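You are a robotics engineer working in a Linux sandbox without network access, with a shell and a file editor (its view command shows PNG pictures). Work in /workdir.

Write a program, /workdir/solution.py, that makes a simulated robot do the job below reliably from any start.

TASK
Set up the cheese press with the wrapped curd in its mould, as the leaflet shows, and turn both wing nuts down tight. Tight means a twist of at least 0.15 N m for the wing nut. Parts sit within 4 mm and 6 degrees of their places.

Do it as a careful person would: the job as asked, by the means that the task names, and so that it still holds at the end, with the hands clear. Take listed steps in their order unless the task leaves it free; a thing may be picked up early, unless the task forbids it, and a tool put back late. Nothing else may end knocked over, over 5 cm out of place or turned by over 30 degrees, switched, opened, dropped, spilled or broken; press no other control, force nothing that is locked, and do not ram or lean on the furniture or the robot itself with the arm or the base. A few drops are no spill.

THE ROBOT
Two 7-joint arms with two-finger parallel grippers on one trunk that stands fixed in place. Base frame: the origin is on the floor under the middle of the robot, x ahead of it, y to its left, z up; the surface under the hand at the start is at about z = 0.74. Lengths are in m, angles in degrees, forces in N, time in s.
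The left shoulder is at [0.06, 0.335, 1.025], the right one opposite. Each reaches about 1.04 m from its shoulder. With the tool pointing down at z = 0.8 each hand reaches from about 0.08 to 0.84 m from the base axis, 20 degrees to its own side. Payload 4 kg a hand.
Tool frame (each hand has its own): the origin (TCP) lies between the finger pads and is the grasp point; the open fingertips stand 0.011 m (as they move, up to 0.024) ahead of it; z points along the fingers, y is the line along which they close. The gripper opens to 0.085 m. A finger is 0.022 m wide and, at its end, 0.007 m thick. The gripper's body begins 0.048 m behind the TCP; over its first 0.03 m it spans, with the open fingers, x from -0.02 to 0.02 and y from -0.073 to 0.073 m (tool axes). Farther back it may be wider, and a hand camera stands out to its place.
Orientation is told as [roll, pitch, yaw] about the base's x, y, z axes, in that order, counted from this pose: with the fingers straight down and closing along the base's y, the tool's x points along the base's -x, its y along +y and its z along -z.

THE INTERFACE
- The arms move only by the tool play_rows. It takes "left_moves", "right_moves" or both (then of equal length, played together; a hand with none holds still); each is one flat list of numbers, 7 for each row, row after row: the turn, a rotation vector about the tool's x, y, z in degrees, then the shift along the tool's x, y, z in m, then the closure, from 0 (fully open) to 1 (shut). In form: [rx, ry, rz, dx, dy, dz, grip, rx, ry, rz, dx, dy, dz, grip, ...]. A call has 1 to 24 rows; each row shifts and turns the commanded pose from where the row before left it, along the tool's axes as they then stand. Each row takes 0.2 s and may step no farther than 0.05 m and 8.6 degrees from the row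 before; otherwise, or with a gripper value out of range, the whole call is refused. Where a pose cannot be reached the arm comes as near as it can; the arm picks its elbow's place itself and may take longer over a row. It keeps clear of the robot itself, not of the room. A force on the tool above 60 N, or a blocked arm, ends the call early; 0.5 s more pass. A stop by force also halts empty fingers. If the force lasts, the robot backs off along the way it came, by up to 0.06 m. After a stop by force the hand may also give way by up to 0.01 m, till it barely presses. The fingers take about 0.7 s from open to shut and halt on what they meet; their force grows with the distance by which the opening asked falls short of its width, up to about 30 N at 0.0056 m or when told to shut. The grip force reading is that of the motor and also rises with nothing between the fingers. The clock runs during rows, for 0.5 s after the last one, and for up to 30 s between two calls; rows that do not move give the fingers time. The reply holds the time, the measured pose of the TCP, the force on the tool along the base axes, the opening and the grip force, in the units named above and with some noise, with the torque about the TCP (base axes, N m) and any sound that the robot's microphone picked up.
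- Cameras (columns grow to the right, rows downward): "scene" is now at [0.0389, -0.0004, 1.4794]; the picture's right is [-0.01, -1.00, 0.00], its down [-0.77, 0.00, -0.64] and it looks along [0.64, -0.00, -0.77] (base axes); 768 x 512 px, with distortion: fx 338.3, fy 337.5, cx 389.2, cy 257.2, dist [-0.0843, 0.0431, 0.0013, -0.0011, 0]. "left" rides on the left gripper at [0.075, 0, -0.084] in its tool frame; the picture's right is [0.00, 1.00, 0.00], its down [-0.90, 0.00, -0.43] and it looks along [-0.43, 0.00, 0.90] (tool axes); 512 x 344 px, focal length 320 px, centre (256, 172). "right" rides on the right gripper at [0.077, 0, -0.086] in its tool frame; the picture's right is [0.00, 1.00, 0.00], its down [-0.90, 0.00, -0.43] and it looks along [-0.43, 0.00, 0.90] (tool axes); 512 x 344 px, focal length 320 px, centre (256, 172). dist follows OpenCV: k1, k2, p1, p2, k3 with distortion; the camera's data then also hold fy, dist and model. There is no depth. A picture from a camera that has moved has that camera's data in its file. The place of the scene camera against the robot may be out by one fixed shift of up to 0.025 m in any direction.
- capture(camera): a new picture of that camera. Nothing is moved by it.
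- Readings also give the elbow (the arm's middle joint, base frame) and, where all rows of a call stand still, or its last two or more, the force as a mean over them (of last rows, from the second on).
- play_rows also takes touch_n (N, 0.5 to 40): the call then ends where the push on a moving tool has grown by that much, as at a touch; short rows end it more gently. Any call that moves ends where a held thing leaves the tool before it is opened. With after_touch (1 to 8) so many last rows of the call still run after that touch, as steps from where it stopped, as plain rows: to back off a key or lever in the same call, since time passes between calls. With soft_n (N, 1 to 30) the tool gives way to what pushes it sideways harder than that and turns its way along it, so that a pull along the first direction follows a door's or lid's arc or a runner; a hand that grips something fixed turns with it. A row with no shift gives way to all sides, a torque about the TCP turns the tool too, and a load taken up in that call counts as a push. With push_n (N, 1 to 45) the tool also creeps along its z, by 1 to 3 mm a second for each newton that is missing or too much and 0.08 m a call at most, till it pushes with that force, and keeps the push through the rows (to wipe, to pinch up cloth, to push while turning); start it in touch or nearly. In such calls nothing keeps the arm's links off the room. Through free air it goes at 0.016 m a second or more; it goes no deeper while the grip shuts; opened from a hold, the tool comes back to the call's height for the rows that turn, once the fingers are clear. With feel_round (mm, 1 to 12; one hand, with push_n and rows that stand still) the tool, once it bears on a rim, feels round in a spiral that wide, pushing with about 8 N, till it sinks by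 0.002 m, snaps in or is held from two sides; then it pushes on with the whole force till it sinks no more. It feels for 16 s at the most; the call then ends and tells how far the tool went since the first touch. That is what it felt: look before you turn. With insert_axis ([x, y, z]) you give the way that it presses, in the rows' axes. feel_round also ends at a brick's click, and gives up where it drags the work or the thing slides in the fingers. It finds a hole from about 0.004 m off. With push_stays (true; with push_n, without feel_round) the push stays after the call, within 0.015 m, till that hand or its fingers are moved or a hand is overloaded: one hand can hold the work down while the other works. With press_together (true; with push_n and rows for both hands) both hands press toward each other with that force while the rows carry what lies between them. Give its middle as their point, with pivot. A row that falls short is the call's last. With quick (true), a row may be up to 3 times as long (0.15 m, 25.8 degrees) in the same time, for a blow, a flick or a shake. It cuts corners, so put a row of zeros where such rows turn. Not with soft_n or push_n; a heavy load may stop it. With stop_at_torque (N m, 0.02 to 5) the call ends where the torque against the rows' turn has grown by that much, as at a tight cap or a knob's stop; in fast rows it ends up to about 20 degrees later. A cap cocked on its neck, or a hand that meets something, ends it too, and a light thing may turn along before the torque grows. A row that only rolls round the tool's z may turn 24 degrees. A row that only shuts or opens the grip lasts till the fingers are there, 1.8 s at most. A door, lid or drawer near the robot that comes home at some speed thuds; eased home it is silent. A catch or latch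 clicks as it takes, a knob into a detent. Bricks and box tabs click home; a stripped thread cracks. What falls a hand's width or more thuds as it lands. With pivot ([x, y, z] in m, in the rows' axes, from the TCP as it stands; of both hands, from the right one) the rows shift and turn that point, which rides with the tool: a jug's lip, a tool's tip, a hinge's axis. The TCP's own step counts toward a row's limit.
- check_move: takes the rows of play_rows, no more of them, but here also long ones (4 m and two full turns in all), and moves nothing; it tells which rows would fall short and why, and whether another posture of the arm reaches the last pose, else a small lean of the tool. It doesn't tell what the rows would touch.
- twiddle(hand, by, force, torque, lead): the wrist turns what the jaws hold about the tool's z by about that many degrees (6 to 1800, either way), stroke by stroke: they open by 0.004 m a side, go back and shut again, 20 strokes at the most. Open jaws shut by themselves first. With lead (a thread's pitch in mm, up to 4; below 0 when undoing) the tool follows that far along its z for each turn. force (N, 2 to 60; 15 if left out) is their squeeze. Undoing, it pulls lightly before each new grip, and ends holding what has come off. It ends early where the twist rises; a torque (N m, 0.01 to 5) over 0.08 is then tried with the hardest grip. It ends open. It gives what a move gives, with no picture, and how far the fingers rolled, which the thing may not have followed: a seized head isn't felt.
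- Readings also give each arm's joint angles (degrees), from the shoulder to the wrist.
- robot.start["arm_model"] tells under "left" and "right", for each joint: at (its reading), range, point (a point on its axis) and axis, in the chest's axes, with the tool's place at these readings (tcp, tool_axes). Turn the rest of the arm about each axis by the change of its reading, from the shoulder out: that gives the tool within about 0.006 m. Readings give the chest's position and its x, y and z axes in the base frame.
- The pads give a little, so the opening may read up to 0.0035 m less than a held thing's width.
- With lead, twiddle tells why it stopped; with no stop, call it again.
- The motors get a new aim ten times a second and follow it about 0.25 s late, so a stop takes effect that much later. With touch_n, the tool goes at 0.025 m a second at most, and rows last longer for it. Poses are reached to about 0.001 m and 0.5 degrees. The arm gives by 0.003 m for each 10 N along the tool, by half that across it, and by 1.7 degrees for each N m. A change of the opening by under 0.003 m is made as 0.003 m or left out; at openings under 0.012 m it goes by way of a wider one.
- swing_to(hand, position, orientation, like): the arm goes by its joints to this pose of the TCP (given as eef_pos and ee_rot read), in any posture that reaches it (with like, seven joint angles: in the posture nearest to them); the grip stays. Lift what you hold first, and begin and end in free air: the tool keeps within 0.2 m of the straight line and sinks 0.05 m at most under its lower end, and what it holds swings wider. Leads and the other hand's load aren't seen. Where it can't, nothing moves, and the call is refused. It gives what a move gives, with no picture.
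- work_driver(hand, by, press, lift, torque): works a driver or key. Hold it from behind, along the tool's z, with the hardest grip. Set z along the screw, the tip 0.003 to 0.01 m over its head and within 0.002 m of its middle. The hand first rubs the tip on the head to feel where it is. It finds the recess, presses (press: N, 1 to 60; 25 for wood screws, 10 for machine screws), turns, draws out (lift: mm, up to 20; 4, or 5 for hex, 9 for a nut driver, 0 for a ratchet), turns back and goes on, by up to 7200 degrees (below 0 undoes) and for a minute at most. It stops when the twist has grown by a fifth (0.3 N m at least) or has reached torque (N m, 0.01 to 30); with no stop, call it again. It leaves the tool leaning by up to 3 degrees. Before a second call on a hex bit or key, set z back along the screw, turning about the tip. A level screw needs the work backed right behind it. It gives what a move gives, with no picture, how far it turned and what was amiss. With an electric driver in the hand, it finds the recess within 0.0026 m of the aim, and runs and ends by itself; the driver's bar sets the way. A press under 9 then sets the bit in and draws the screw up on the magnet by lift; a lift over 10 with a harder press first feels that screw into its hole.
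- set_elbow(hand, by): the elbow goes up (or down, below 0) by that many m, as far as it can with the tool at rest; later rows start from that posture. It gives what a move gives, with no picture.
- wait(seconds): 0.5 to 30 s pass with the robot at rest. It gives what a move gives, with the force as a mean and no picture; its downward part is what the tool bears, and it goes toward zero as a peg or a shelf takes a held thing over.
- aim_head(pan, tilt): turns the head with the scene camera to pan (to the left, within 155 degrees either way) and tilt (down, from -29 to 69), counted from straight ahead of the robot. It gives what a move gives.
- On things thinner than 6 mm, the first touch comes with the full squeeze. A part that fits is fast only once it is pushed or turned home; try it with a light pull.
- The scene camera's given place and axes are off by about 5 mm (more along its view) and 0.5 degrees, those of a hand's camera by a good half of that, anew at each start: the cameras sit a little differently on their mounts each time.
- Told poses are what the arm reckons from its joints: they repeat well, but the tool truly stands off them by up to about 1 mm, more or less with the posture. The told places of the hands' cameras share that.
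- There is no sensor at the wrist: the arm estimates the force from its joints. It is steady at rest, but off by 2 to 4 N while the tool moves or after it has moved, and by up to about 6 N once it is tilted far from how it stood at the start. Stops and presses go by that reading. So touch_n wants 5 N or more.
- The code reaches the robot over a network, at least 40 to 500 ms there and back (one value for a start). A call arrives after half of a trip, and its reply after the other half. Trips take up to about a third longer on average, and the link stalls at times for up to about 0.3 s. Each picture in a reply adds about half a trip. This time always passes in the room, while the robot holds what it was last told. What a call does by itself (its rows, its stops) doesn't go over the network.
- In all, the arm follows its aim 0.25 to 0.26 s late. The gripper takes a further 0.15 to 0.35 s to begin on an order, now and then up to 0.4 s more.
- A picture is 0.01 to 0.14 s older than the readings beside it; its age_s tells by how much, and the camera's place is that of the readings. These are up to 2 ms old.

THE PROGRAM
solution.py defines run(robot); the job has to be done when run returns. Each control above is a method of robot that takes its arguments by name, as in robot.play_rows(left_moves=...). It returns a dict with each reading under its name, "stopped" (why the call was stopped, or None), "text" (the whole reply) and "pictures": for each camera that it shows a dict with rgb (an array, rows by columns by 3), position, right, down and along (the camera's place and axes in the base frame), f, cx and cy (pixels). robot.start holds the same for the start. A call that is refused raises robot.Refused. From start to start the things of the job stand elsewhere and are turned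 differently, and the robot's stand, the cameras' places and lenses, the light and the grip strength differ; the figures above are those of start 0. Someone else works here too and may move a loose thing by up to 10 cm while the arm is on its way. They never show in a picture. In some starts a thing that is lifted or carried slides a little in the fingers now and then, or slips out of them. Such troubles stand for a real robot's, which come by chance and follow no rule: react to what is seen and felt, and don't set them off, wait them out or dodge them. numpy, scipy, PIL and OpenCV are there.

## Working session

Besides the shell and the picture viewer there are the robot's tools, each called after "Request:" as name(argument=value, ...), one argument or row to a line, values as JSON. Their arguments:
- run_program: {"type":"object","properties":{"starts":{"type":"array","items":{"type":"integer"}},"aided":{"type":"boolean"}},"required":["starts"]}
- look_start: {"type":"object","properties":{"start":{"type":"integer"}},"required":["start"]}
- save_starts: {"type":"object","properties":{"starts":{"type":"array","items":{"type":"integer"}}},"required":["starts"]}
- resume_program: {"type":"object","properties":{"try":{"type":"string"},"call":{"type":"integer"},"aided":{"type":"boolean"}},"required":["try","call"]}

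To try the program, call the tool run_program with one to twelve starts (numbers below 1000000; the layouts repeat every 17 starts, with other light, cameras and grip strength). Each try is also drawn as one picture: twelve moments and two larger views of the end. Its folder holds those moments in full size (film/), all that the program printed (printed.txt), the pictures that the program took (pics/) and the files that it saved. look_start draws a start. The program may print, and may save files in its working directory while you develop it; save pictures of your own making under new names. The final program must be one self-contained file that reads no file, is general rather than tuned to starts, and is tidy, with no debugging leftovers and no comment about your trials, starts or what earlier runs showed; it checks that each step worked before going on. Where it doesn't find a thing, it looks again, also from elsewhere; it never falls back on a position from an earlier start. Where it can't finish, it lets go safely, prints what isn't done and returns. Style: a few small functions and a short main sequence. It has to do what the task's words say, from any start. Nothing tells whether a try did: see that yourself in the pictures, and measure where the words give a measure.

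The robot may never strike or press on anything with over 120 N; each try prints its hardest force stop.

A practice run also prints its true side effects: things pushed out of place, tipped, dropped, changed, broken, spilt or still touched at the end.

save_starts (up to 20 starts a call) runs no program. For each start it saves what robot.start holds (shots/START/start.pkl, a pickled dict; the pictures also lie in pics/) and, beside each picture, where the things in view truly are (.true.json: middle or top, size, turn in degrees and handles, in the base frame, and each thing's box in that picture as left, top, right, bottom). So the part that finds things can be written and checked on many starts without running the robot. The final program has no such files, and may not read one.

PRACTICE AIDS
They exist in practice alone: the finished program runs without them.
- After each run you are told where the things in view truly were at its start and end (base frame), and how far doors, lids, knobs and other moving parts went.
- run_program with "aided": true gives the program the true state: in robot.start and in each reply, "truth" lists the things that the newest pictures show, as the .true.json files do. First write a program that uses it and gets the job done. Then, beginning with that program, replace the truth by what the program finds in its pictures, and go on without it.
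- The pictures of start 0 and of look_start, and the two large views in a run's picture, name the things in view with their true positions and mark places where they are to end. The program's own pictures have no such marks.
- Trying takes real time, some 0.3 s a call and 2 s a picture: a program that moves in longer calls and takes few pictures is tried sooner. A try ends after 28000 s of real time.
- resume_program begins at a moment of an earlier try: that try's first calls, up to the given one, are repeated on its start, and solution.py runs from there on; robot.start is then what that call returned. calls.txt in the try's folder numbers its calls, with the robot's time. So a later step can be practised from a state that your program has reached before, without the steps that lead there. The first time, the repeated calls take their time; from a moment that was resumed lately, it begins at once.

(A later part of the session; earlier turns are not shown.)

Request:
run_program(
  starts=[77,83,85,86,89,91,92,95,97,98,99,100],
  aided=true,
)

```text
start 77: the program ran to its end; ended at 1830 s after 1299 calls; force stops 0; side effects: none; picture: runs/027_start77/film.png
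truly, at the start (base frame, m): cheese press base middle [0.635, -0.04, 0.831], turned -90.0 degrees; drip dish middle [0.65, 0.245, 0.758], turned 127.0 degrees; cheese mould middle [0.653, -0.202, 0.782], turned -176.0 degrees; wrapped curd middle [0.677, -0.344, 0.769], turned -25.0 degrees; wooden follower middle [0.529, 0.12, 0.769], turned 169.0 degrees; push block middle [0.466, 0.257, 0.764], turned -6.0 degrees; pressing bar middle [0.52, -0.04, 0.768], turned -90.0 degrees; wing nut middle [0.456, -0.072, 0.749], turned 174.0 degrees; wing nut middle [0.583, -0.248, 0.758], turned 169.0 degrees; cheese press parts board middle [0.605, -0.04, 0.749], turned -90.0 degrees; teal t-shirt middle [0.608, -0.589, 0.775], its own corners (two of the hem, then the upper outer ends) [[0.633, -0.649, 0.741], [0.586, -0.599, 0.741], [0.619, -0.483, 0.741], [0.648, -0.565, 0.741]], the middle of its top edge [0.63, -0.573, 0.817], 17% lying open
truly, at the end (base frame, m): cheese press base middle [0.328, 0.036, 0.822], turned -90.0 degrees; drip dish middle [0.329, 0.037, 0.775], turned 127.0 degrees; cheese mould middle [0.329, 0.037, 0.803], turned -41.0 degrees; wooden follower middle [0.329, 0.036, 0.836], turned 110.0 degrees; push block middle [0.329, 0.035, 0.847], turned -96.0 degrees; pressing bar middle [0.329, 0.036, 0.873], turned -90.0 degrees; wing nut middle [0.328, 0.114, 0.894], turned 103.0 degrees; wing nut middle [0.329, -0.042, 0.893], turned 47.0 degrees; teal t-shirt middle [0.608, -0.589, 0.775], its own corners (two of the hem, then the upper outer ends) [[0.633, -0.649, 0.741], [0.586, -0.599, 0.741], [0.619, -0.483, 0.741], [0.648, -0.565, 0.741]], the middle of its top edge [0.63, -0.573, 0.817], 17% lying open
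[1299] The press is set up and both nuts are tight.

start 83: the program ran to its end; ended at 2211 s after 1607 calls; force stops 0; side effects: none; picture: runs/027_start83/film.png
truly, at the start (base frame, m): cheese press base middle [0.723, -0.053, 0.831], turned -81.0 degrees; drip dish middle [0.727, 0.21, 0.758], turned -24.0 degrees; cheese mould middle [0.777, -0.242, 0.782], turned 92.0 degrees; wrapped curd middle [0.617, -0.336, 0.769], turned -145.0 degrees; wooden follower middle [0.523, 0.214, 0.766], turned -142.0 degrees; push block middle [0.607, 0.19, 0.766], turned -47.0 degrees; pressing bar middle [0.577, -0.033, 0.768], turned -91.0 degrees; wing nut middle [0.554, -0.191, 0.758], turned 81.0 degrees; wing nut middle [0.516, -0.304, 0.749], turned 10.0 degrees; teal t-shirt middle [0.658, -0.589, 0.775], its own corners (two of the hem, then the upper outer ends) [[0.683, -0.649, 0.741], [0.636, -0.599, 0.741], [0.669, -0.483, 0.741], [0.698, -0.565, 0.741]], the middle of its top edge [0.68, -0.573, 0.817], 17% lying open; cheese press parts board middle [0.662, -0.034, 0.749], turned -91.0 degrees
truly, at the end (base frame, m): cheese press base middle [0.383, 0.032, 0.822], turned 73.0 degrees; drip dish middle [0.384, 0.033, 0.775], turned 7.0 degrees; cheese mould middle [0.384, 0.033, 0.803], turned 164.0 degrees; wooden follower middle [0.383, 0.033, 0.836], turned -55.0 degrees; push block middle [0.383, 0.033, 0.847], turned 116.0 degrees; pressing bar middle [0.383, 0.033, 0.873], turned -107.0 degrees; wing nut middle [0.36, -0.042, 0.894], turned -94.0 degrees; wing nut middle [0.406, 0.107, 0.893], turned -124.0 degrees; teal t-shirt middle [0.658, -0.589, 0.775], its own corners (two of the hem, then the upper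 outer ends) [[0.683, -0.649, 0.741], [0.636, -0.599, 0.741], [0.669, -0.483, 0.741], [0.698, -0.565, 0.741]], the middle of its top edge [0.68, -0.573, 0.817], 17% lying open
[217] Mishap: stopped in row 5 (left hand): the held thing left the tool; the commanded pose is now the measured one
[921] Mishap: stopped in row 5 (right hand): the held thing left the tool; the commanded pose is now the measured one
[1607] The press is set up and both nuts are tight.

start 85: the program ran to its end; ended at 1928 s after 1455 calls; force stops 0; side effects: none; picture: runs/027_start85/film.png
truly, at the start (base frame, m): cheese press base middle [0.632, -0.018, 0.831], turned -87.0 degrees; drip dish middle [0.63, 0.207, 0.758], turned -87.0 degrees; cheese mould middle [0.662, -0.192, 0.782], turned -87.0 degrees; wrapped curd middle [0.495, -0.312, 0.769], turned -176.0 degrees; wooden follower middle [0.468, 0.231, 0.769], turned -164.0 degrees; push block middle [0.473, 0.105, 0.766], turned -175.0 degrees; pressing bar middle [0.518, -0.025, 0.768], turned -87.0 degrees; wing nut middle [0.494, -0.175, 0.758], turned 42.0 degrees; wing nut middle [0.637, -0.291, 0.758], turned -81.0 degrees; cheese press parts board middle [0.603, -0.02, 0.749], turned -87.0 degrees; teal t-shirt middle [0.608, -0.589, 0.775], its own corners (two of the hem, then the upper outer ends) [[0.633, -0.649, 0.741], [0.586, -0.599, 0.741], [0.619, -0.483, 0.741], [0.648, -0.565, 0.741]], the middle of its top edge [0.63, -0.573, 0.817], 17% lying open
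truly, at the end (base frame, m): cheese press base middle [0.331, 0.023, 0.822], turned 87.0 degrees; drip dish middle [0.331, 0.023, 0.775], turned 121.0 degrees; cheese mould middle [0.331, 0.023, 0.803], turned 83.0 degrees; wooden follower middle [0.33, 0.023, 0.836], turned -3.0 degrees; push block middle [0.33, 0.024, 0.847], turned 92.0 degrees; pressing bar middle [0.33, 0.024, 0.873], turned -93.0 degrees; wing nut middle [0.327, -0.055, 0.894], turned 153.0 degrees; wing nut middle [0.335, 0.101, 0.892], turned 42.0 degrees; teal t-shirt middle [0.608, -0.589, 0.775], its own corners (two of the hem, then the upper outer ends) [[0.633, -0.649, 0.741], [0.586, -0.599, 0.741], [0.619, -0.483, 0.741], [0.648, -0.565, 0.741]], the middle of its top edge [0.63, -0.573, 0.817], 17% lying open
[293] Mishap: stopped in row 4 (right hand): the held thing left the tool; the commanded pose is now the measured one
[1455] Not done: the follower is not in its place

start 86: the program ran to its end; ended at 2252 s after 1639 calls; force stops 0; side effects: none; picture: runs/027_start86/film.png
truly, at the start (base frame, m): cheese press base middle [0.645, 0.103, 0.831], turned -89.0 degrees; drip dish middle [0.707, 0.36, 0.758], turned 73.0 degrees; cheese mould middle [0.661, -0.08, 0.782], turned 62.0 degrees; wrapped curd middle [0.719, -0.182, 0.769], turned -88.0 degrees; wooden follower middle [0.517, 0.371, 0.769], turned 6.0 degrees; push block middle [0.495, 0.275, 0.766], turned -171.0 degrees; pressing bar middle [0.53, 0.101, 0.768], turned -89.0 degrees; wing nut middle [0.433, -0.168, 0.749], turned 176.0 degrees; wing nut middle [0.53, -0.18, 0.758], turned 48.0 degrees; cheese press parts board middle [0.615, 0.102, 0.749], turned -89.0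 degrees
truly, at the end (base frame, m): cheese press base middle [0.34, 0.034, 0.822], turned 101.0 degrees; drip dish middle [0.341, 0.035, 0.775], turned -111.0 degrees; cheese mould middle [0.34, 0.035, 0.803], turned -57.0 degrees; wooden follower middle [0.339, 0.036, 0.836], turned 33.0 degrees; push block middle [0.339, 0.036, 0.847], turned 111.0 degrees; pressing bar middle [0.339, 0.035, 0.873], turned -79.0 degrees; wing nut middle [0.325, 0.111, 0.893], turned -15.0 degrees; wing nut middle [0.355, -0.042, 0.894], turned -78.0 degrees; teal t-shirt middle [0.609, -0.489, 0.775], its own corners (two of the hem, then the upper outer ends) [[0.633, -0.549, 0.741], [0.586, -0.499, 0.741], [0.619, -0.383, 0.741], [0.648, -0.465, 0.741]], the middle of its top edge [0.63, -0.473, 0.817], 17% lying open; cheese press parts board middle [0.615, 0.102, 0.749], turned -89.0 degrees
[335] Mishap: stopped in row 4 (right hand): the held thing left the tool; the commanded pose is now the measured one
[710] Mishap: stopped in row 5 (left hand): the held thing left the tool; the commanded pose is now the measured one
[1061] Mishap: stopped in row 6 (right hand): the held thing left the tool; the commanded pose is now the measured one
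[1639] The press is set up and both nuts are tight.

start 89: the program ran to its end; ended at 1859 s after 1413 calls; force stops 0; side effects: none; picture: runs/027_start89/film.png
truly, at the start (base frame, m): cheese press base middle [0.687, -0.097, 0.831], turned -88.0 degrees; drip dish middle [0.661, 0.198, 0.758], turned 54.0 degrees; cheese mould middle [0.724, -0.285, 0.782], turned -165.0 degrees; wrapped curd middle [0.544, -0.393, 0.769], turned -2.0 degrees; wooden follower middle [0.534, 0.144, 0.769], turned 169.0 degrees; push block middle [0.533, 0.057, 0.766], turned 63.0 degrees; pressing bar middle [0.572, -0.1, 0.768], turned -88.0 degrees; wing nut middle [0.478, -0.162, 0.749], turned 175.0 degrees; wing nut middle [0.755, -0.377, 0.758], turned -70.0 degrees; cheese press parts board middle [0.657, -0.097, 0.749], turned -88.0 degrees
truly, at the end (base frame, m): cheese press base middle [0.402, 0.037, 0.822], turned -112.0 degrees; drip dish middle [0.402, 0.037, 0.775], turned -85.0 degrees; cheese mould middle [0.402, 0.037, 0.803], turned -172.0 degrees; wooden follower middle [0.403, 0.037, 0.836], turned -63.0 degrees; push block middle [0.402, 0.037, 0.847], turned 101.0 degrees; pressing bar middle [0.403, 0.038, 0.873], turned -112.0 degrees; wing nut middle [0.431, 0.11, 0.893], turned 128.0 degrees; wing nut middle [0.373, -0.035, 0.893], turned -164.0 degrees; teal t-shirt middle [0.658, -0.639, 0.775], its own corners (two of the hem, then the upper outer ends) [[0.683, -0.699, 0.741], [0.636, -0.649, 0.741], [0.669, -0.533, 0.741], [0.698, -0.615, 0.741]], the middle of its top edge [0.68, -0.623, 0.817], 17% lying open; cheese press parts board middle [0.657, -0.097, 0.749], turned -88.0 degrees
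[192] Mishap: stopped in row 4 (left hand): the held thing left the tool; the commanded pose is now the measured one
[1413] The press is set up and both nuts are tight.

start 91: the program ran to its end; ended at 1567 s after 1221 calls; force stops 0; side effects: none; picture: runs/027_start91/film.png
truly, at the start (base frame, m): cheese press base middle [0.628, 0.028, 0.831], turned -90.0 degrees; drip dish middle [0.664, 0.292, 0.758], turned -72.0 degrees; cheese mould middle [0.727, -0.187, 0.782], turned -166.0 degrees; wrapped curd middle [0.631, -0.251, 0.769], turned -4.0 degrees; wooden follower middle [0.486, 0.313, 0.769], turned 163.0 degrees; push block middle [0.477, 0.212, 0.766], turned 139.0 degrees; pressing bar middle [0.513, 0.027, 0.768], turned -90.0 degrees; wing nut middle [0.56, -0.131, 0.758], turned 22.0 degrees; wing nut middle [0.553, -0.266, 0.758], turned -121.0 degrees; cheese press parts board middle [0.598, 0.028, 0.749], turned -90.0 degrees; teal t-shirt middle [0.609, -0.539, 0.775], its own corners (two of the hem, then the upper outer ends) [[0.633, -0.599, 0.741], [0.586, -0.548, 0.741], [0.62, -0.433, 0.741], [0.648, -0.514, 0.741]], the middle of its top edge [0.63, -0.523, 0.817], 17% lying open
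truly, at the end (base frame, m): cheese press base middle [0.321, 0.025, 0.822], turned 100.0 degrees; drip dish middle [0.321, 0.024, 0.775], turned 117.0 degrees; cheese mould middle [0.322, 0.025, 0.803], turned 9.0 degrees; wooden follower middle [0.321, 0.025, 0.836], turned -156.0 degrees; push block middle [0.321, 0.025, 0.847], turned -79.0 degrees; pressing bar middle [0.32, 0.025, 0.873], turned -80.0 degrees; wing nut middle [0.334, -0.052, 0.894], turned -103.0 degrees; wing nut middle [0.307, 0.101, 0.893], turned -65.0 degrees; teal t-shirt middle [0.609, -0.539, 0.775], its own corners (two of the hem, then the upper outer ends) [[0.633, -0.599, 0.741], [0.586, -0.548, 0.741], [0.62, -0.433, 0.741], [0.648, -0.514, 0.741]], the middle of its top edge [0.63, -0.523, 0.817], 17% lying open
[1221] The press is set up and both nuts are tight.

start 92: the program ran to its end; ended at 2191 s after 1246 calls; force stops 0; side effects: none; picture: runs/027_start92/film.png
truly, at the start (base frame, m): cheese press base middle [0.656, -0.022, 0.83], turned 172.0 degrees; drip dish middle [0.65, 0.233, 0.758], turned -94.0 degrees; cheese mould middle [0.662, 0.099, 0.782], turned 98.0 degrees; wrapped curd middle [0.653, -0.294, 0.769], turned -27.0 degrees; wooden follower middle [0.543, 0.275, 0.769], turned -94.0 degrees; push block middle [0.472, 0.275, 0.763], turned 104.0 degrees; pressing bar middle [0.509, 0.017, 0.768], turned -94.0 degrees; wing nut middle [0.47, -0.116, 0.758], turned -81.0 degrees; wing nut middle [0.494, -0.289, 0.758], turned -120.0 degrees; cheese press parts board middle [0.594, 0.011, 0.749], turned -94.0 degrees; teal t-shirt middle [0.608, -0.539, 0.775], its own corners (two of the hem, then the upper outer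 ends) [[0.633, -0.599, 0.741], [0.586, -0.549, 0.741], [0.619, -0.433, 0.741], [0.648, -0.515, 0.741]], the middle of its top edge [0.63, -0.523, 0.817], 17% lying open
truly, at the end (base frame, m): cheese press base middle [0.303, 0.032, 0.822], turned 70.0 degrees; drip dish middle [0.304, 0.033, 0.775], turned 141.0 degrees; cheese mould middle [0.304, 0.033, 0.803], turned 95.0 degrees; wooden follower middle [0.304, 0.033, 0.836], turned -100.0 degrees; push block middle [0.303, 0.032, 0.847], turned 55.0 degrees; pressing bar middle [0.303, 0.032, 0.873], turned -110.0 degrees; wing nut middle [0.329, 0.106, 0.893], turned -24.0 degrees; wing nut middle [0.277, -0.041, 0.893], turned -106.0 degrees; teal t-shirt middle [0.608, -0.539, 0.775], its own corners (two of the hem, then the upper outer ends) [[0.633, -0.599, 0.741], [0.586, -0.549, 0.741], [0.619, -0.433, 0.741], [0.648, -0.515, 0.741]], the middle of its top edge [0.63, -0.523, 0.817], 17% lying open
[1246] The press is set up and both nuts are tight.

start 95: the program ran to its end; ended at 1785 s after 1386 calls; force stops 0; side effects: none; picture: runs/027_start95/film.png
truly, at the start (base frame, m): cheese press base middle [0.633, 0.022, 0.831], turned 88.0 degrees; drip dish middle [0.674, 0.232, 0.758], turned 14.0 degrees; cheese mould middle [0.747, -0.18, 0.78], turned 160.0 degrees; wrapped curd middle [0.586, -0.201, 0.769], turned -134.0 degrees; wooden follower middle [0.518, 0.274, 0.769], turned -118.0 degrees; push block middle [0.509, 0.152, 0.766], turned 5.0 degrees; pressing bar middle [0.521, 0.006, 0.768], turned -91.0 degrees; wing nut middle [0.453, -0.074, 0.749], turned 35.0 degrees; wing nut middle [0.481, -0.281, 0.758], turned 122.0 degrees; teal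 t-shirt middle [0.608, -0.539, 0.775], its own corners (two of the hem, then the upper outer ends) [[0.633, -0.599, 0.741], [0.586, -0.549, 0.741], [0.619, -0.433, 0.741], [0.648, -0.515, 0.741]], the middle of its top edge [0.63, -0.523, 0.817], 17% lying open; cheese press parts board middle [0.606, 0.006, 0.749], turned -91.0 degrees
truly, at the end (base frame, m): cheese press base middle [0.326, 0.089, 0.822], turned -88.0 degrees; drip dish middle [0.327, 0.088, 0.775], turned -58.0 degrees; cheese mould middle [0.326, 0.089, 0.803], turned -3.0 degrees; wooden follower middle [0.325, 0.088, 0.836], turned 154.0 degrees; push block middle [0.325, 0.089, 0.847], turned 171.0 degrees; pressing bar middle [0.325, 0.09, 0.873], turned -88.0 degrees; wing nut middle [0.323, 0.167, 0.893], turned 153.0 degrees; wing nut middle [0.328, 0.011, 0.894], turned 118.0 degrees; teal t-shirt middle [0.608, -0.539, 0.775], its own corners (two of the hem, then the upper outer ends) [[0.633, -0.599, 0.741], [0.586, -0.549, 0.741], [0.619, -0.433, 0.741], [0.648, -0.515, 0.741]], the middle of its top edge [0.63, -0.523, 0.817], 17% lying open
[340] Mishap: stopped in row 9 (right hand): the held thing left the tool; the commanded pose is now the measured one
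[1386] The press is set up and both nuts are tight.

start 97: the program ran to its end; ended at 2510 s after 1532 calls; force stops 0; side effects: none; picture: runs/027_start97/film.png
truly, at the start (base frame, m): cheese press base middle [0.683, 0.055, 0.831], turned 98.0 degrees; drip dish middle [0.662, 0.278, 0.758], turned -99.0 degrees; cheese mould middle [0.694, -0.184, 0.782], turned -96.0 degrees; wrapped curd middle [0.636, -0.35, 0.766], turned -82.0 degrees; wooden follower middle [0.472, 0.234, 0.766], turned -53.0 degrees; push block middle [0.533, 0.114, 0.766], turned 32.0 degrees; pressing bar middle [0.525, -0.025, 0.768], turned -91.0 degrees; wing nut middle [0.424, -0.182, 0.749], turned -135.0 degrees; wing nut middle [0.531, -0.318, 0.758], turned -56.0 degrees; cheese press parts board middle [0.61, -0.026, 0.749], turned -91.0 degrees
truly, at the end (base frame, m): cheese press base middle [0.344, 0.033, 0.822], turned -84.0 degrees; drip dish middle [0.344, 0.033, 0.775], turned 163.0 degrees; cheese mould middle [0.344, 0.033, 0.803], turned 29.0 degrees; wooden follower middle [0.344, 0.033, 0.836], turned 167.0 degrees; push block middle [0.343, 0.034, 0.847], turned 159.0 degrees; pressing bar middle [0.343, 0.034, 0.873], turned -84.0 degrees; wing nut middle [0.335, 0.111, 0.893], turned -85.0 degrees; wing nut middle [0.352, -0.044, 0.894], turned 70.0 degrees; teal t-shirt middle [0.608, -0.589, 0.775], its own corners (two of the hem, then the upper outer ends) [[0.633, -0.649, 0.741], [0.586, -0.599, 0.741], [0.619, -0.483, 0.741], [0.648, -0.565, 0.741]], the middle of its top edge [0.63, -0.573, 0.817], 17% lying open
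[438] Mishap: the curd is not in its place
[1532] The press is set up and both nuts are tight.

start 98: the program ran to its end; ended at 1869 s after 1471 calls; force stops 0; side effects: none; picture: runs/027_start98/film.png
truly, at the start (base frame, m): cheese press base middle [0.699, 0.114, 0.831], turned -91.0 degrees; drip dish middle [0.708, 0.434, 0.757], turned 118.0 degrees; cheese mould middle [0.742, -0.052, 0.782], turned 30.0 degrees; wrapped curd middle [0.631, -0.204, 0.767], turned 165.0 degrees; wooden follower middle [0.566, 0.372, 0.769], turned -14.0 degrees; push block middle [0.552, 0.282, 0.766], turned -69.0 degrees; pressing bar middle [0.584, 0.115, 0.768], turned -91.0 degrees; wing nut middle [0.497, -0.057, 0.749], turned 109.0 degrees; wing nut middle [0.57, -0.154, 0.758], turned -73.0 degrees; cheese press parts board middle [0.669, 0.114, 0.749], turned -91.0 degrees
truly, at the end (base frame, m): cheese press base middle [0.38, 0.116, 0.822], turned 85.0 degrees; drip dish middle [0.381, 0.116, 0.775], turned -21.0 degrees; cheese mould middle [0.381, 0.117, 0.803], turned 146.0 degrees; wooden follower middle [0.38, 0.117, 0.836], turned -125.0 degrees; push block middle [0.38, 0.117, 0.847], turned -51.0 degrees; pressing bar middle [0.38, 0.115, 0.873], turned -95.0 degrees; wing nut middle [0.387, 0.193, 0.893], turned 20.0 degrees; wing nut middle [0.373, 0.038, 0.893], turned -92.0 degrees; teal t-shirt middle [0.659, -0.439, 0.775], its own corners (two of the hem, then the upper outer ends) [[0.683, -0.499, 0.741], [0.636, -0.449, 0.741], [0.669, -0.333, 0.741], [0.698, -0.415, 0.741]], the middle of its top edge [0.68, -0.423, 0.817], 17% lying open; cheese press parts board middle [0.669, 0.114, 0.749],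 turned -91.0 degrees
[172] Mishap: stopped in row 5 (left hand): the held thing left the tool; the commanded pose is now the measured one
[638] Mishap: stopped in row 4 (left hand): the held thing left the tool; the commanded pose is now the measured one
[1471] The press is set up and both nuts are tight.

start 99: the program ran to its end; ended at 1628 s after 1274 calls; force stops 0; side effects: none; picture: runs/027_start99/film.png
truly, at the start (base frame, m): cheese press base middle [0.715, -0.031, 0.831], turned -168.0 degrees; drip dish middle [0.733, 0.262, 0.758], turned 144.0 degrees; cheese mould middle [0.728, -0.188, 0.782], turned 86.0 degrees; wrapped curd middle [0.643, -0.272, 0.769], turned -178.0 degrees; wooden follower middle [0.585, 0.278, 0.767], turned 152.0 degrees; push block middle [0.514, 0.127, 0.763], turned 106.0 degrees; pressing bar middle [0.57, -0.04, 0.768], turned -90.0 degrees; wing nut middle [0.492, -0.144, 0.749], turned 106.0 degrees; wing nut middle [0.755, -0.286, 0.758], turned 4.0 degrees; cheese press parts board middle [0.655, -0.04, 0.749], turned -90.0 degrees
truly, at the end (base frame, m): cheese press base middle [0.371, 0.04, 0.822], turned -84.0 degrees; drip dish middle [0.37, 0.04, 0.775], turned -165.0 degrees; cheese mould middle [0.369, 0.04, 0.803], turned -43.0 degrees; wooden follower middle [0.369, 0.04, 0.836], turned -71.0 degrees; push block middle [0.369, 0.04, 0.847], turned -53.0 degrees; pressing bar middle [0.371, 0.04, 0.873], turned -85.0 degrees; wing nut middle [0.363, 0.118, 0.894], turned 3.0 degrees; wing nut middle [0.379, -0.038, 0.893], turned -169.0 degrees; teal t-shirt middle [0.658, -0.589, 0.775], its own corners (two of the hem, then the upper outer ends) [[0.683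, -0.649, 0.741], [0.636, -0.599, 0.741], [0.669, -0.483, 0.741], [0.698, -0.565, 0.741]], the middle of its top edge [0.68, -0.573, 0.817], 17% lying open
[1274] The press is set up and both nuts are tight.

start 100: the program ran to its end; ended at 1795 s after 1295 calls; force stops 0; side effects: none; picture: runs/027_start100/film.png
truly, at the start (base frame, m): cheese press base middle [0.723, -0.053, 0.831], turned -81.0 degrees; drip dish middle [0.727, 0.21, 0.758], turned -24.0 degrees; cheese mould middle [0.777, -0.242, 0.782], turned 92.0 degrees; wrapped curd middle [0.617, -0.336, 0.769], turned -145.0 degrees; wooden follower middle [0.523, 0.214, 0.766], turned -142.0 degrees; push block middle [0.607, 0.19, 0.766], turned -47.0 degrees; pressing bar middle [0.577, -0.033, 0.768], turned -91.0 degrees; wing nut middle [0.554, -0.191, 0.758], turned 81.0 degrees; wing nut middle [0.516, -0.304, 0.749], turned 10.0 degrees; teal t-shirt middle [0.658, -0.589, 0.775], its own corners (two of the hem, then the upper outer ends) [[0.683, -0.649, 0.741], [0.636, -0.599, 0.741], [0.669, -0.483, 0.741], [0.698, -0.565, 0.741]], the middle of its top edge [0.68, -0.573, 0.817], 17% lying open; cheese press parts board middle [0.662, -0.034, 0.749], turned -91.0 degrees
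truly, at the end (base frame, m): cheese press base middle [0.385, 0.033, 0.822], turned 73.0 degrees; drip dish middle [0.385, 0.033, 0.775], turned -40.0 degrees; cheese mould middle [0.384, 0.033, 0.803], turned 165.0 degrees; wooden follower middle [0.385, 0.033, 0.836], turned -68.0 degrees; push block middle [0.385, 0.033, 0.847], turned 134.0 degrees; pressing bar middle [0.385, 0.033, 0.873], turned -107.0 degrees; wing nut middle [0.362, -0.042, 0.894], turned -91.0 degrees; wing nut middle [0.408, 0.107, 0.893], turned 147.0 degrees; teal t-shirt middle [0.658, -0.589, 0.775], its own corners (two of the hem, then the upper outer ends) [[0.683, -0.649, 0.741], [0.636, -0.599, 0.741], [0.669, -0.483, 0.741], [0.698, -0.565, 0.741]], the middle of its top edge [0.68, -0.573, 0.817], 17% lying open
[1295] The press is set up and both nuts are tight.
```

```bash
cd /workdir; grep -E "follower|=====" runs/027_start85/log.txt | grep -E "press|=====|FINAL|seated" | cut -c1-200 | tail -32; echo; awk -F'[][ ]' '$2>=360 && $2<=680' runs/027_start97/log.txt | grep -vE "jaw|ELBOW" | cut -c1-210 | head -70
```

```text
[0 0s p0] ===== look_round real 0 cpu 0
[76 66s p12] ===== place_base real 304 cpu 46
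[132 197s p21] ===== put_on dish real 529 cpu 130
[239 315s p36] ===== put_on mould real 634 cpu 137
[479 643s p79] ===== put_on curd real 1270 cpu 354
[545 720s p90] ===== put_on follower real 1340 cpu 361
[649 836s p105] seated True [ 0.1 -0.1 76.4] follower [0.3307 0.0221 0.817 ] tilt 0.0 yaw 162.3 ERR [-0.3  0.1  1.2] foot 1.0 true tilt 0 yaw -2.0
[649 836s p105] ===== put_on block real 1437 cpu 369
[719 908s p116]   press 0.69 rel [ 0.1 -0.2 75.9] follower [0.3305 0.0221 0.8166] tilt 0.2 yaw 162.3 ERR [-0.6  0.   0.8] foot 0.5 true tilt 0 yaw -2.0
[719 908s p116] ===== put_on bar real 1502 cpu 374
[739 932s p120]   press 0.65 rel [ 0.  -0.  76.4] follower [0.3313 0.0229 0.8169] tilt 0.5 yaw 162.3 ERR [0.2 0.9 1.1] foot 0.7 true tilt 0 yaw -2.0
[799 1004s p131]   press 0.46 rel [ 0.  -0.  76.4] follower [0.3312 0.0229 0.8169] tilt 0.5 yaw 162.3 ERR [-0.   0.9  1. ] foot 0.7 true tilt 0 yaw -2.0
[799 1004s p131] ===== put_on nut real 1585 cpu 381
[936 1186s p152]   press 0.52 rel [ 0.6  0.5 75.5] follower [0.3316 0.0226 0.8165] tilt 0.5 yaw 162.4 ERR [0.4 0.6 0.6] foot 0.3 true tilt 0 yaw -2.0
[936 1186s p152] ===== put_on nut real 1744 cpu 398
[1038 1317s p168]   press 0.51 rel [ 2.9  4.  74.6] follower [0.3351 0.0203 0.8164] tilt 1.0 yaw 162.4 ERR [ 3.7 -1.6  0.5] foot -0.0 true tilt 0 yaw -2.0
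[1038 1317s p168] ===== run_down nut real 1857 cpu 409
[1118 1490s p170] ===== run_down nut real 2058 cpu 411
[1203 1660s p172] ===== tighten nut real 2245 cpu 413
[1390 1846s p224]   press 0.45 rel [ 2.9  4.  74.6] follower [0.3352 0.021  0.8157] tilt 1.0 yaw 162.0 ERR [ 3.8 -2.9 -0.2] foot -0.7 true tilt 1 yaw -1.0
[1390 1846s p224] ===== tighten nut real 2579 cpu 433
[1452 1919s p238]   press 0.53 rel [ 2.9  4.  74.6] follower [0.3349 0.0209 0.8157] tilt 1.0 yaw 161.8 ERR [ 4.6 -2.  -0.2] foot -0.7 true tilt 1 yaw -3.0
[1455 1928s p238] seated False [ 2.9  4.  74.6] follower [0.3349 0.0209 0.8157] tilt 1.0 yaw 161.8 ERR [ 4.6 -2.  -0.2] foot -0.7 true tilt 1 yaw -3.0
[1455 1928s p238] FINAL dish [-0.3  0.7 26.3] mould [ 0.6  0.9 28.9] curd [ 2.3  0.5 36.4] follower [ 2.9  4.  74.6] block [-0.7 -0.6 90.1] bar [ -0.3  -0.4 123.5] nut [-78.   -0.  140.6] nut [ 78.   

[372 560s p57]   fit 0.71 n2 v4 base [0.348  0.0358 0.741 ] tilt 0.0 yaw -78.7 ERR [-1.  -0.2  1.2] foot 1.0 true tilt 0 yaw -79.0
[372 560s p57]   fit 0.73 n1 v4 base [0.3479 0.0358 0.7409] tilt 0.0 yaw -78.7 ERR [-1.1 -0.2  1.1] foot 0.9 true tilt 0 yaw -79.0 lens right [ 0.   0.4 -1.5] [ 0.12 -0.08  0.29]
[372 560s p57]   press 0.70 rel [ 0.1  0.4 27.2] dish [0.3483 0.0358 0.7681] tilt 0.4 yaw -93.4 ERR [-0.6 -0.1  2.1] foot 1.7 true tilt 0 yaw 168.0
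[372 560s p57] seated True [-0.   0.9 29.9] mould [0.3489 0.036  0.7708] tilt 0.0 yaw 131.2 ERR [-1.1  0.   0.8] foot 0.8 true tilt 0 yaw 35.0
[372 560s p57] ===== put_on curd real 761 cpu 87
[386 584s p60] search 0.53 n14 0s curd [ 0.6355 -0.3424  0.7484] tilt 19.7 yaw 0.0 ERR [-0.5  0.8  1.5] foot 3.5 true tilt 19 yaw -82.0
[386 584s p60] plan curd 4s right grip 0 | [ 0.6356 -0.3539  0.7914] lean 5 q [ -24.   58.  -40.   75.   34.   59. -108.] | [0.3454 0.0344 0.8632] lean 15 q [ 29.  33. -40. 112.  50.  40. -74.]
[391 595s p61]   fit 0.49 n1 v1 curd [ 0.6354 -0.3433  0.7484] tilt 19.7 yaw 0.0 ERR [-0.6 -0.1  1.5] foot 3.5 true tilt 19 yaw -82.0
[395 603s p61] lower ends -0.7 above; z 0.7907 F [ 0.7 -0.3 -0.1] q [ -2.  51.   5.  77. -11.  54. -78.]
[399 608s p61]     play_rows stopped in row 4 (right hand): the held thing left the tool
[401 610s p62]   hold 0.60 curd [ 0.6356 -0.3407  0.7509] tilt 26.1 yaw -0.3 ERR [ 0.3 -0.6  3.1] foot 4.8 true tilt 20 yaw -80.0 [-8.   0.1 53.4] [-115.6  114.9  -21.5] w 0.0459 gf 0.1
[409 623s p63]   hold 0.65 curd [0.3523 0.0388 0.8324] tilt 8.7 yaw 115.7 ERR [-280.7  388.3   86.4] foot 91.3 true tilt 19 yaw -80.0 [-8.2 -1.4 63.3] [-114.3  112.7  -20.9] w 0.0459 gf 0.1
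[409 623s p63]   fit 0.77 n3 v1 base [0.3481 0.0356 0.7409] tilt 0.0 yaw -78.7 ERR [-0.9 -0.4  1.1] foot 0.9 true tilt 0 yaw -79.0
[414 629s p64]   hold 0.61 curd [0.3522 0.038  0.8367] tilt 1.0 yaw 115.5 ERR [-284.2  387.1   90.9] foot 98.3 true tilt 19 yaw -80.0 [-7.2 -1.6 71.4] [-114.8  113.4  -21. ] w 0.0459 gf 0.0
[414 629s p64]   fit 0.80 n3 v1 base [0.3482 0.0353 0.7409] tilt 0.0 yaw -78.7 ERR [-0.8 -0.7  1.1] foot 0.9 true tilt 0 yaw -79.0
[418 636s p64] lower ends -0.9 above; z 0.8847 F [-0.6  1.1 -1. ] q [ 55.  22. -11. 119.  44.  28. -75.]
[438 665s p68]   fit 0.72 n3 v4 base [0.348  0.0359 0.7407] tilt 0.0 yaw -78.7 ERR [-1.  -0.1  0.9] foot 0.7 true tilt 0 yaw -79.0
[438 665s p68]   fit 0.73 n1 v4 base [0.3481 0.0359 0.7407] tilt 0.0 yaw -78.7 ERR [-0.9 -0.1  0.9] foot 0.7 true tilt 0 yaw -79.0 lens right [-0.1  0.5 -1.6] [ 0.12 -0.04  0.29]
[438 665s p68]   press 0.69 rel [ 0.1  0.4 27. ] dish [0.3485 0.0359 0.7677] tilt 0.2 yaw -93.4 ERR [-0.5 -0.   1.7] foot 1.5 true tilt 0 yaw 168.0
[438 665s p68]   press 0.79 rel [-0.  1. 30.] mould [0.3491 0.0362 0.7707] tilt 0.1 yaw 131.2 ERR [-1.   0.1  0.7] foot 0.6 true tilt 0 yaw 35.0
[438 665s p68] PRINT Mishap: the curd is not in its place
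[464 698s p74]   fit 0.81 n0 v6  lens right [ 0.1  0.3 -1.5] [ 0.04 -0.15  0.33]
[493 734s p80]   fit 0.83 n0 v6  lens left [ 0.8  0.4 -6.2] [-0.04 -0.21 -0.04]
[498 742s p80] search 0.47 n0 0s board [ 0.6085 -0.0246  0.7378] tilt 0.0 yaw -91.1 ERR [-1.5  1.4 -1.7] foot -2.2 true tilt 0 yaw -91.0
[498 742s p80]   fit 0.75 n1 v12 board [ 0.6091 -0.0254  0.7379] tilt 0.0 yaw -90.9 ERR [-0.9  0.6 -1.6] foot -2.1 true tilt 0 yaw -91.0 lens right [-0.2  0.8 -1.6] [ 0.3  -0.02  0.3 ] lens left [ 1.1  0.3 -6.1
[498 742s p80] search 0.88 n9 1s bar [ 0.5246 -0.0247  0.7602] tilt 0.0 yaw 89.1 ERR [-0.4  0.3  1.2] foot 1.2 true tilt 0 yaw -91.0
[498 742s p80] search 0.75 n10 0s follower [0.4768 0.2347 0.7477] tilt 16.9 yaw -0.0 ERR [-1.   0.6  1. ] foot 5.3 true tilt 17 yaw -53.0
[498 742s p80] search 0.66 n11 5s curd [ 0.6352 -0.3419  0.7486] tilt 18.6 yaw -0.1 ERR [-0.8  0.6  1.8] foot 4.0 true tilt 19 yaw -80.0
[498 742s p80] search 0.90 n12 1s block [0.5329 0.114  0.7497] tilt 0.0 yaw 0.0 ERR [-0.1 -0.   0.7] foot 0.7 true tilt 0 yaw 32.0
[498 742s p80] search 0.58 n13 0s nut [ 0.4312 -0.1894  0.7485] tilt 85.5 yaw -133.9 ERR [-0.8  0.3  0.4] foot -0.5 true tilt 90 yaw -135.0
[498 742s p80] search 0.63 n14 0s nut [ 0.5398 -0.311   0.7563] tilt 84.4 yaw -55.3 ERR [-0.2  0.5 -0.6] foot 4.3 true tilt 90 yaw -56.0
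[523 783s p84]   fit 0.69 n3 v4 base [0.3497 0.0351 0.742 ] tilt 0.0 yaw -79.0 ERR [ 0.7 -0.9  2.2] foot 2.0 true tilt 0 yaw -79.0
[523 783s p84]   fit 0.77 n1 v4 base [0.3495 0.035  0.7412] tilt 0.0 yaw -78.7 ERR [ 0.5 -1.   1.4] foot 1.2 true tilt 0 yaw -79.0 lens left [ 0.7  0.4 -6.2] [-0.02 -0.13 -0.  ]
[523 783s p84]   press 0.75 rel [ 0.1  0.5 27.3] dish [0.35   0.035  0.7684] tilt 0.1 yaw -93.5 ERR [ 1.  -1.   2.4] foot 2.3 true tilt 0 yaw 168.0
[523 783s p84]   press 0.79 rel [-0.   1.  30.1] mould [0.3505 0.0353 0.7713] tilt 0.2 yaw 131.2 ERR [ 0.4 -0.8  1.3] foot 1.1 true tilt 0 yaw 35.0
[543 814s p88]   fit 0.71 n3 v4 base [0.348  0.0359 0.7397] tilt 0.0 yaw -78.7 ERR [-1.  -0.1 -0.1] foot -0.3 true tilt 0 yaw -79.0
[543 814s p88]   fit 0.73 n1 v4 base [0.348  0.0359 0.7407] tilt 0.0 yaw -78.7 ERR [-1.  -0.1  0.9] foot 0.7 true tilt 0 yaw -79.0 lens right [-0.   0.5 -1.6] [ 0.14 -0.05  0.28]
[543 814s p88]   press 0.70 rel [ 0.1  0.5 27.4] dish [0.3485 0.0359 0.7681] tilt 0.4 yaw -93.4 ERR [-0.5 -0.   2.1] foot 1.7 true tilt 0 yaw 168.0
[543 814s p88]   press 0.78 rel [ 0.1  1.1 30.1] mould [0.349  0.036  0.7708] tilt 0.1 yaw 131.2 ERR [-1.   0.1  0.8] foot 0.8 true tilt 0 yaw 35.0
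[557 838s p91] search 0.57 n14 0s curd [ 0.6354 -0.3416  0.7486] tilt 19.8 yaw -0.0 ERR [-0.7  0.6  1.7] foot 3.6 true tilt 19 yaw -80.0
[557 838s p91] plan curd 4s right grip 0 | [ 0.6353 -0.3532  0.7915] lean 5 q [ -24.   58.  -40.   75.   34.   59. -109.] | [0.3455 0.0344 0.8631] lean 15 q [ 29.  33. -40. 112.  50.  40. -74.]
[564 857s p92]   fit 0.55 n1 v1 curd [ 0.6353 -0.3427  0.7486] tilt 19.8 yaw -0.0 ERR [-0.7 -0.5  1.7] foot 3.6 true tilt 19 yaw -80.0
[568 864s p92] lower ends -0.5 above; z 0.7910 F [-1.  -1.2  1.4] q [ -1.  51.   7.  77. -13.  54. -76.]
[577 877s p93]   hold 0.55 curd [ 0.6359 -0.3433  0.7625] tilt 19.0 yaw 0.2 ERR [0.1 0.1 1.6] foot 3.8 true tilt 19 yaw -78.0 [-5.3 -0.3 43.9] [-120.3  120.1  -15.7] w 0.0456 gf 0.9
[584 890s p94]   hold 0.59 curd [0.3506 0.0368 0.852 ] tilt 1.6 yaw 116.1 ERR [-1.   0.   2.3] foot 2.4 true tilt 1 yaw 37.0 [-5.1  0.  43.2] [-120.4  120.3  -15.9] w 0.0456 gf 0.6
[584 890s p94]   fit 0.73 n3 v1 base [0.3481 0.0354 0.7407] tilt 0.0 yaw -78.7 ERR [-0.9 -0.6  0.9] foot 0.7 true tilt 0 yaw -79.0
[589 895s p95]   hold 0.60 curd [0.3485 0.0359 0.8432] tilt 0.2 yaw 116.1 ERR [-0.5 -0.1  2.5] foot 3.1 true tilt 1 yaw 37.0 [-4.7  0.2 42.9] [-120.4  120.3  -16.2] w 0.0456 gf 0.9
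[589 895s p95]   fit 0.71 n3 v1 base [0.3484 0.0355 0.7407] tilt 0.0 yaw -78.7 ERR [-0.6 -0.5  0.9] foot 0.7 true tilt 0 yaw -79.0
[593 902s p95] lower ends 0.2 above; z 0.8597 F [ 0.3 -0.4  0.9] q [ 44.  28. -16. 113.  27.  30. -53.]
[613 932s p99]   fit 0.71 n3 v4 base [0.3478 0.0361 0.741 ] tilt 0.0 yaw -78.6 ERR [-1.2  0.1  1.2] foot 1.0 true tilt 0 yaw -79.0
[613 932s p99]   fit 0.73 n1 v4 base [0.3481 0.0359 0.7406] tilt 0.0 yaw -78.7 ERR [-0.9 -0.1  0.8] foot 0.6 true tilt 0 yaw -79.0 lens right [-0.1  0.7 -1.3] [ 0.22 -0.04  0.27]
[613 932s p99]   press 0.70 rel [-0.1  0.3 26.9] dish [0.3484 0.0361 0.7675] tilt 0.3 yaw -93.4 ERR [-0.6  0.1  1.5] foot 1.2 true tilt 0 yaw 168.0
[613 932s p99]   press 0.82 rel [-0.6  0.2 30.1] mould [0.3482 0.0365 0.7707] tilt 0.1 yaw 131.2 ERR [-0.9 -0.4  0.7] foot 0.6 true tilt 0 yaw 34.0
[613 932s p99] seated True [-2.1 -0.7 36.5] curd [0.3469 0.0378 0.7771] tilt 0.0 yaw -78.7 ERR [-1.1 -0.2  1.4] foot 1.1 true tilt 0 yaw 37.0
[613 932s p99] ===== put_on follower real 1080 cpu 118
[640 971s p103]   fit 0.76 n4 v4 base [0.3494 0.0352 0.7409] tilt 0.0 yaw -78.7 ERR [ 0.4 -0.8  1.1] foot 0.9 true tilt 0 yaw -79.0
[640 971s p103]   fit 0.77 n1 v4 base [0.3495 0.0352 0.7411] tilt 0.0 yaw -78.6 ERR [ 0.5 -0.8  1.3] foot 1.1 true tilt 0 yaw -79.0 lens left [ 0.7  0.4 -6.2] [-0.04 -0.14 -0.07]
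[640 971s p103]   press 0.73 rel [-0.   0.3 27. ] dish [0.3498 0.0353 0.7681] tilt 0.1 yaw -93.4 ERR [ 0.8 -0.7  2.1] foot 2.0 true tilt 0 yaw 168.0
[640 971s p103]   press 0.83 rel [-0.8 -0.  30.1] mould [0.3493 0.036  0.7712] tilt 0.1 yaw 131.2 ERR [ 0.3 -1.1  1.2] foot 1.2 true tilt 0 yaw 34.0
[640 971s p103]   press 0.76 rel [-2.2 -0.8 36.5] curd [0.3482 0.0372 0.7776] tilt 0.2 yaw -78.7 ERR [ 0.2 -0.9  1.8] foot 1.5 true tilt 0 yaw 37.0
[658 996s p106] search 0.74 n14 0s follower [0.478  0.2337 0.7486] tilt 16.7 yaw -0.1 ERR [ 1.2 -0.3  1.9] foot 6.2 true tilt 17 yaw -53.0
[658 996s p106] plan follower 3s left grip 0 | [0.4682 0.2337 0.7956] lean 2 q [-13.  42. -40. 111.  43.  40. -53.] | [0.3462 0.0329 0.865 ] lean 15 q [ 30.  35. -40. 107.  44.  58.  45.]
[669 1015s p107]   fit 0.65 n1 v1 follower [0.4779 0.2338 0.7486] tilt 16.7 yaw -0.1 ERR [ 1.1 -0.2  1.9] foot 6.2 true tilt 17 yaw -53.0
[674 1024s p107] lower ends -0.0 above; z 0.7956 F [-0.5 -1.2  1.6] q [ 15.  35.   2. 113.  -1.  31. -13.]
[680 1032s p108]   hold 0.64 follower [0.4777 0.233  0.7624] tilt 17.6 yaw -0.1 ERR [ 0.6 -0.2  0.6] foot 4.7 true tilt 17 yaw -52.0 [ 8.9 -0.1 48.5] [-177.9   -0.1   24.8] w 0.0155 gf 29.4
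```

```bash
cd /workdir; for r in runs/02[467]_*; do awk -v r=$r '/=====/{n=($0 ~ "put_on curd")} n && /jaw 0.04[345]/{s=s " J" $5 "/" $7 "/" $9} n && /hold/{s=s " " $NF} n && /left the tool/{s=s " SLIP"} END{print substr(r,6), s}' $r/log.txt; done; grep -h "left the tool" -B3 runs/02[4567]_*/log.txt | grep -E "hold|=====" | awk '{print $6}' | sort | uniq -c
```

```text
024_start34  J0.0455/0.0456/2.7 1.4 SLIP SLIP J0.0455/0.0461/1.2 1.2 0.5 1.3
024_start39  J0.0455/0.0460/1.1 1.2 0.7 0.9
024_start40  J0.0455/0.0459/1.7 0.9 1.3 0.9
024_start41  J0.0455/0.0453/1.6 1.2 1.5 1.0
024_start42  SLIP J0.0455/0.0460/0.3 0.3 0.5 0.9
024_start43  J0.0455/0.0460/1.5 1.5 1.4 1.4
024_start45  J0.0455/0.0456/1.3 1.6 1.8 1.6
024_start46  J0.0455/0.0452/1.7 1.5 1.5 1.6
024_start47  J0.0455/0.0448/2.3 0.9 2.1 1.9 SLIP
024_start48  J0.0455/0.0464/1.6 1.4 1.2 1.0
024_start49  J0.0455/0.0460/1.6 1.3 1.1 0.9
024_start50  J0.0455/0.0460/2.0 0.8 1.0 1.8
026_start70  J0.0455/0.0460/0.8 1.0 1.0 0.7
026_start71  J0.0455/0.0455/0.9 1.7 0.6 1.0
026_start73  J0.0455/0.0449/6.1 SLIP J0.0449/0.0456/0.8 1.1 1.2 1.1
026_start76  J0.0455/0.0456/10.8 SLIP 1.0 0.2 0.9
026_start77 
026_start78  J0.0455/0.0456/7.2 SLIP 1.1 0.7 0.7
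026_start79  J0.0455/0.0409/16.0 J0.0449/0.0456/1.7 J0.0443/0.0448/1.1 1.9 1.1 1.5
026_start80  J0.0455/0.0455/1.7 1.3 1.6 1.2
026_start81  J0.0455/0.0459/1.9 1.2 1.5 1.5
026_start82  J0.0455/0.0457/1.6 1.0 1.1 2.1
026_start83  J0.0455/0.0461/1.2 1.5 1.0 1.1
026_start84  J0.0455/0.0459/1.8 1.4 1.2 1.1
027_start100  J0.0455/0.0459/1.5 1.7 1.2 0.9
027_start77  SLIP J0.0455/0.0459/1.2 1.3 1.0 0.9
027_start83  J0.0455/0.0455/1.2 0.4 0.7 0.7
027_start85  J0.0455/0.0448/2.3 1.6 1.7 1.3
027_start86  J0.0455/0.0456/1.1 1.0 SLIP SLIP J0.0455/0.0456/1.6 0.7 0.8 0.7
027_start89  J0.0455/0.0456/1.7 1.4 1.5 1.9
027_start91  J0.0455/0.0459/1.6 1.5 0.8 1.2
027_start92  J0.0455/0.0467/1.6 SLIP 1.1 0.7 1.3
027_start95  J0.0455/0.0460/2.1 1.3 SLIP SLIP J0.0455/0.0460/1.4 J0.0449/0.0451/1.3 0.9 1.0 1.0
027_start97  J0.0455/0.0450/6.4 SLIP 0.1 0.1 0.0 J0.0455/0.0437/16.7 J0.0449/0.0456/1.4 0.9 0.6 0.9
027_start98  SLIP J0.0455/0.0465/0.1 SLIP J0.0449/0.0453/1.5 0.9 1.6 0.7
027_start99  J0.0455/0.0444/2.5 1.9 1.4 2.1
      6 bar
      1 base
      2 block
      4 curd
      4 dish
      1 follower
      3 mould
     16 nut
```

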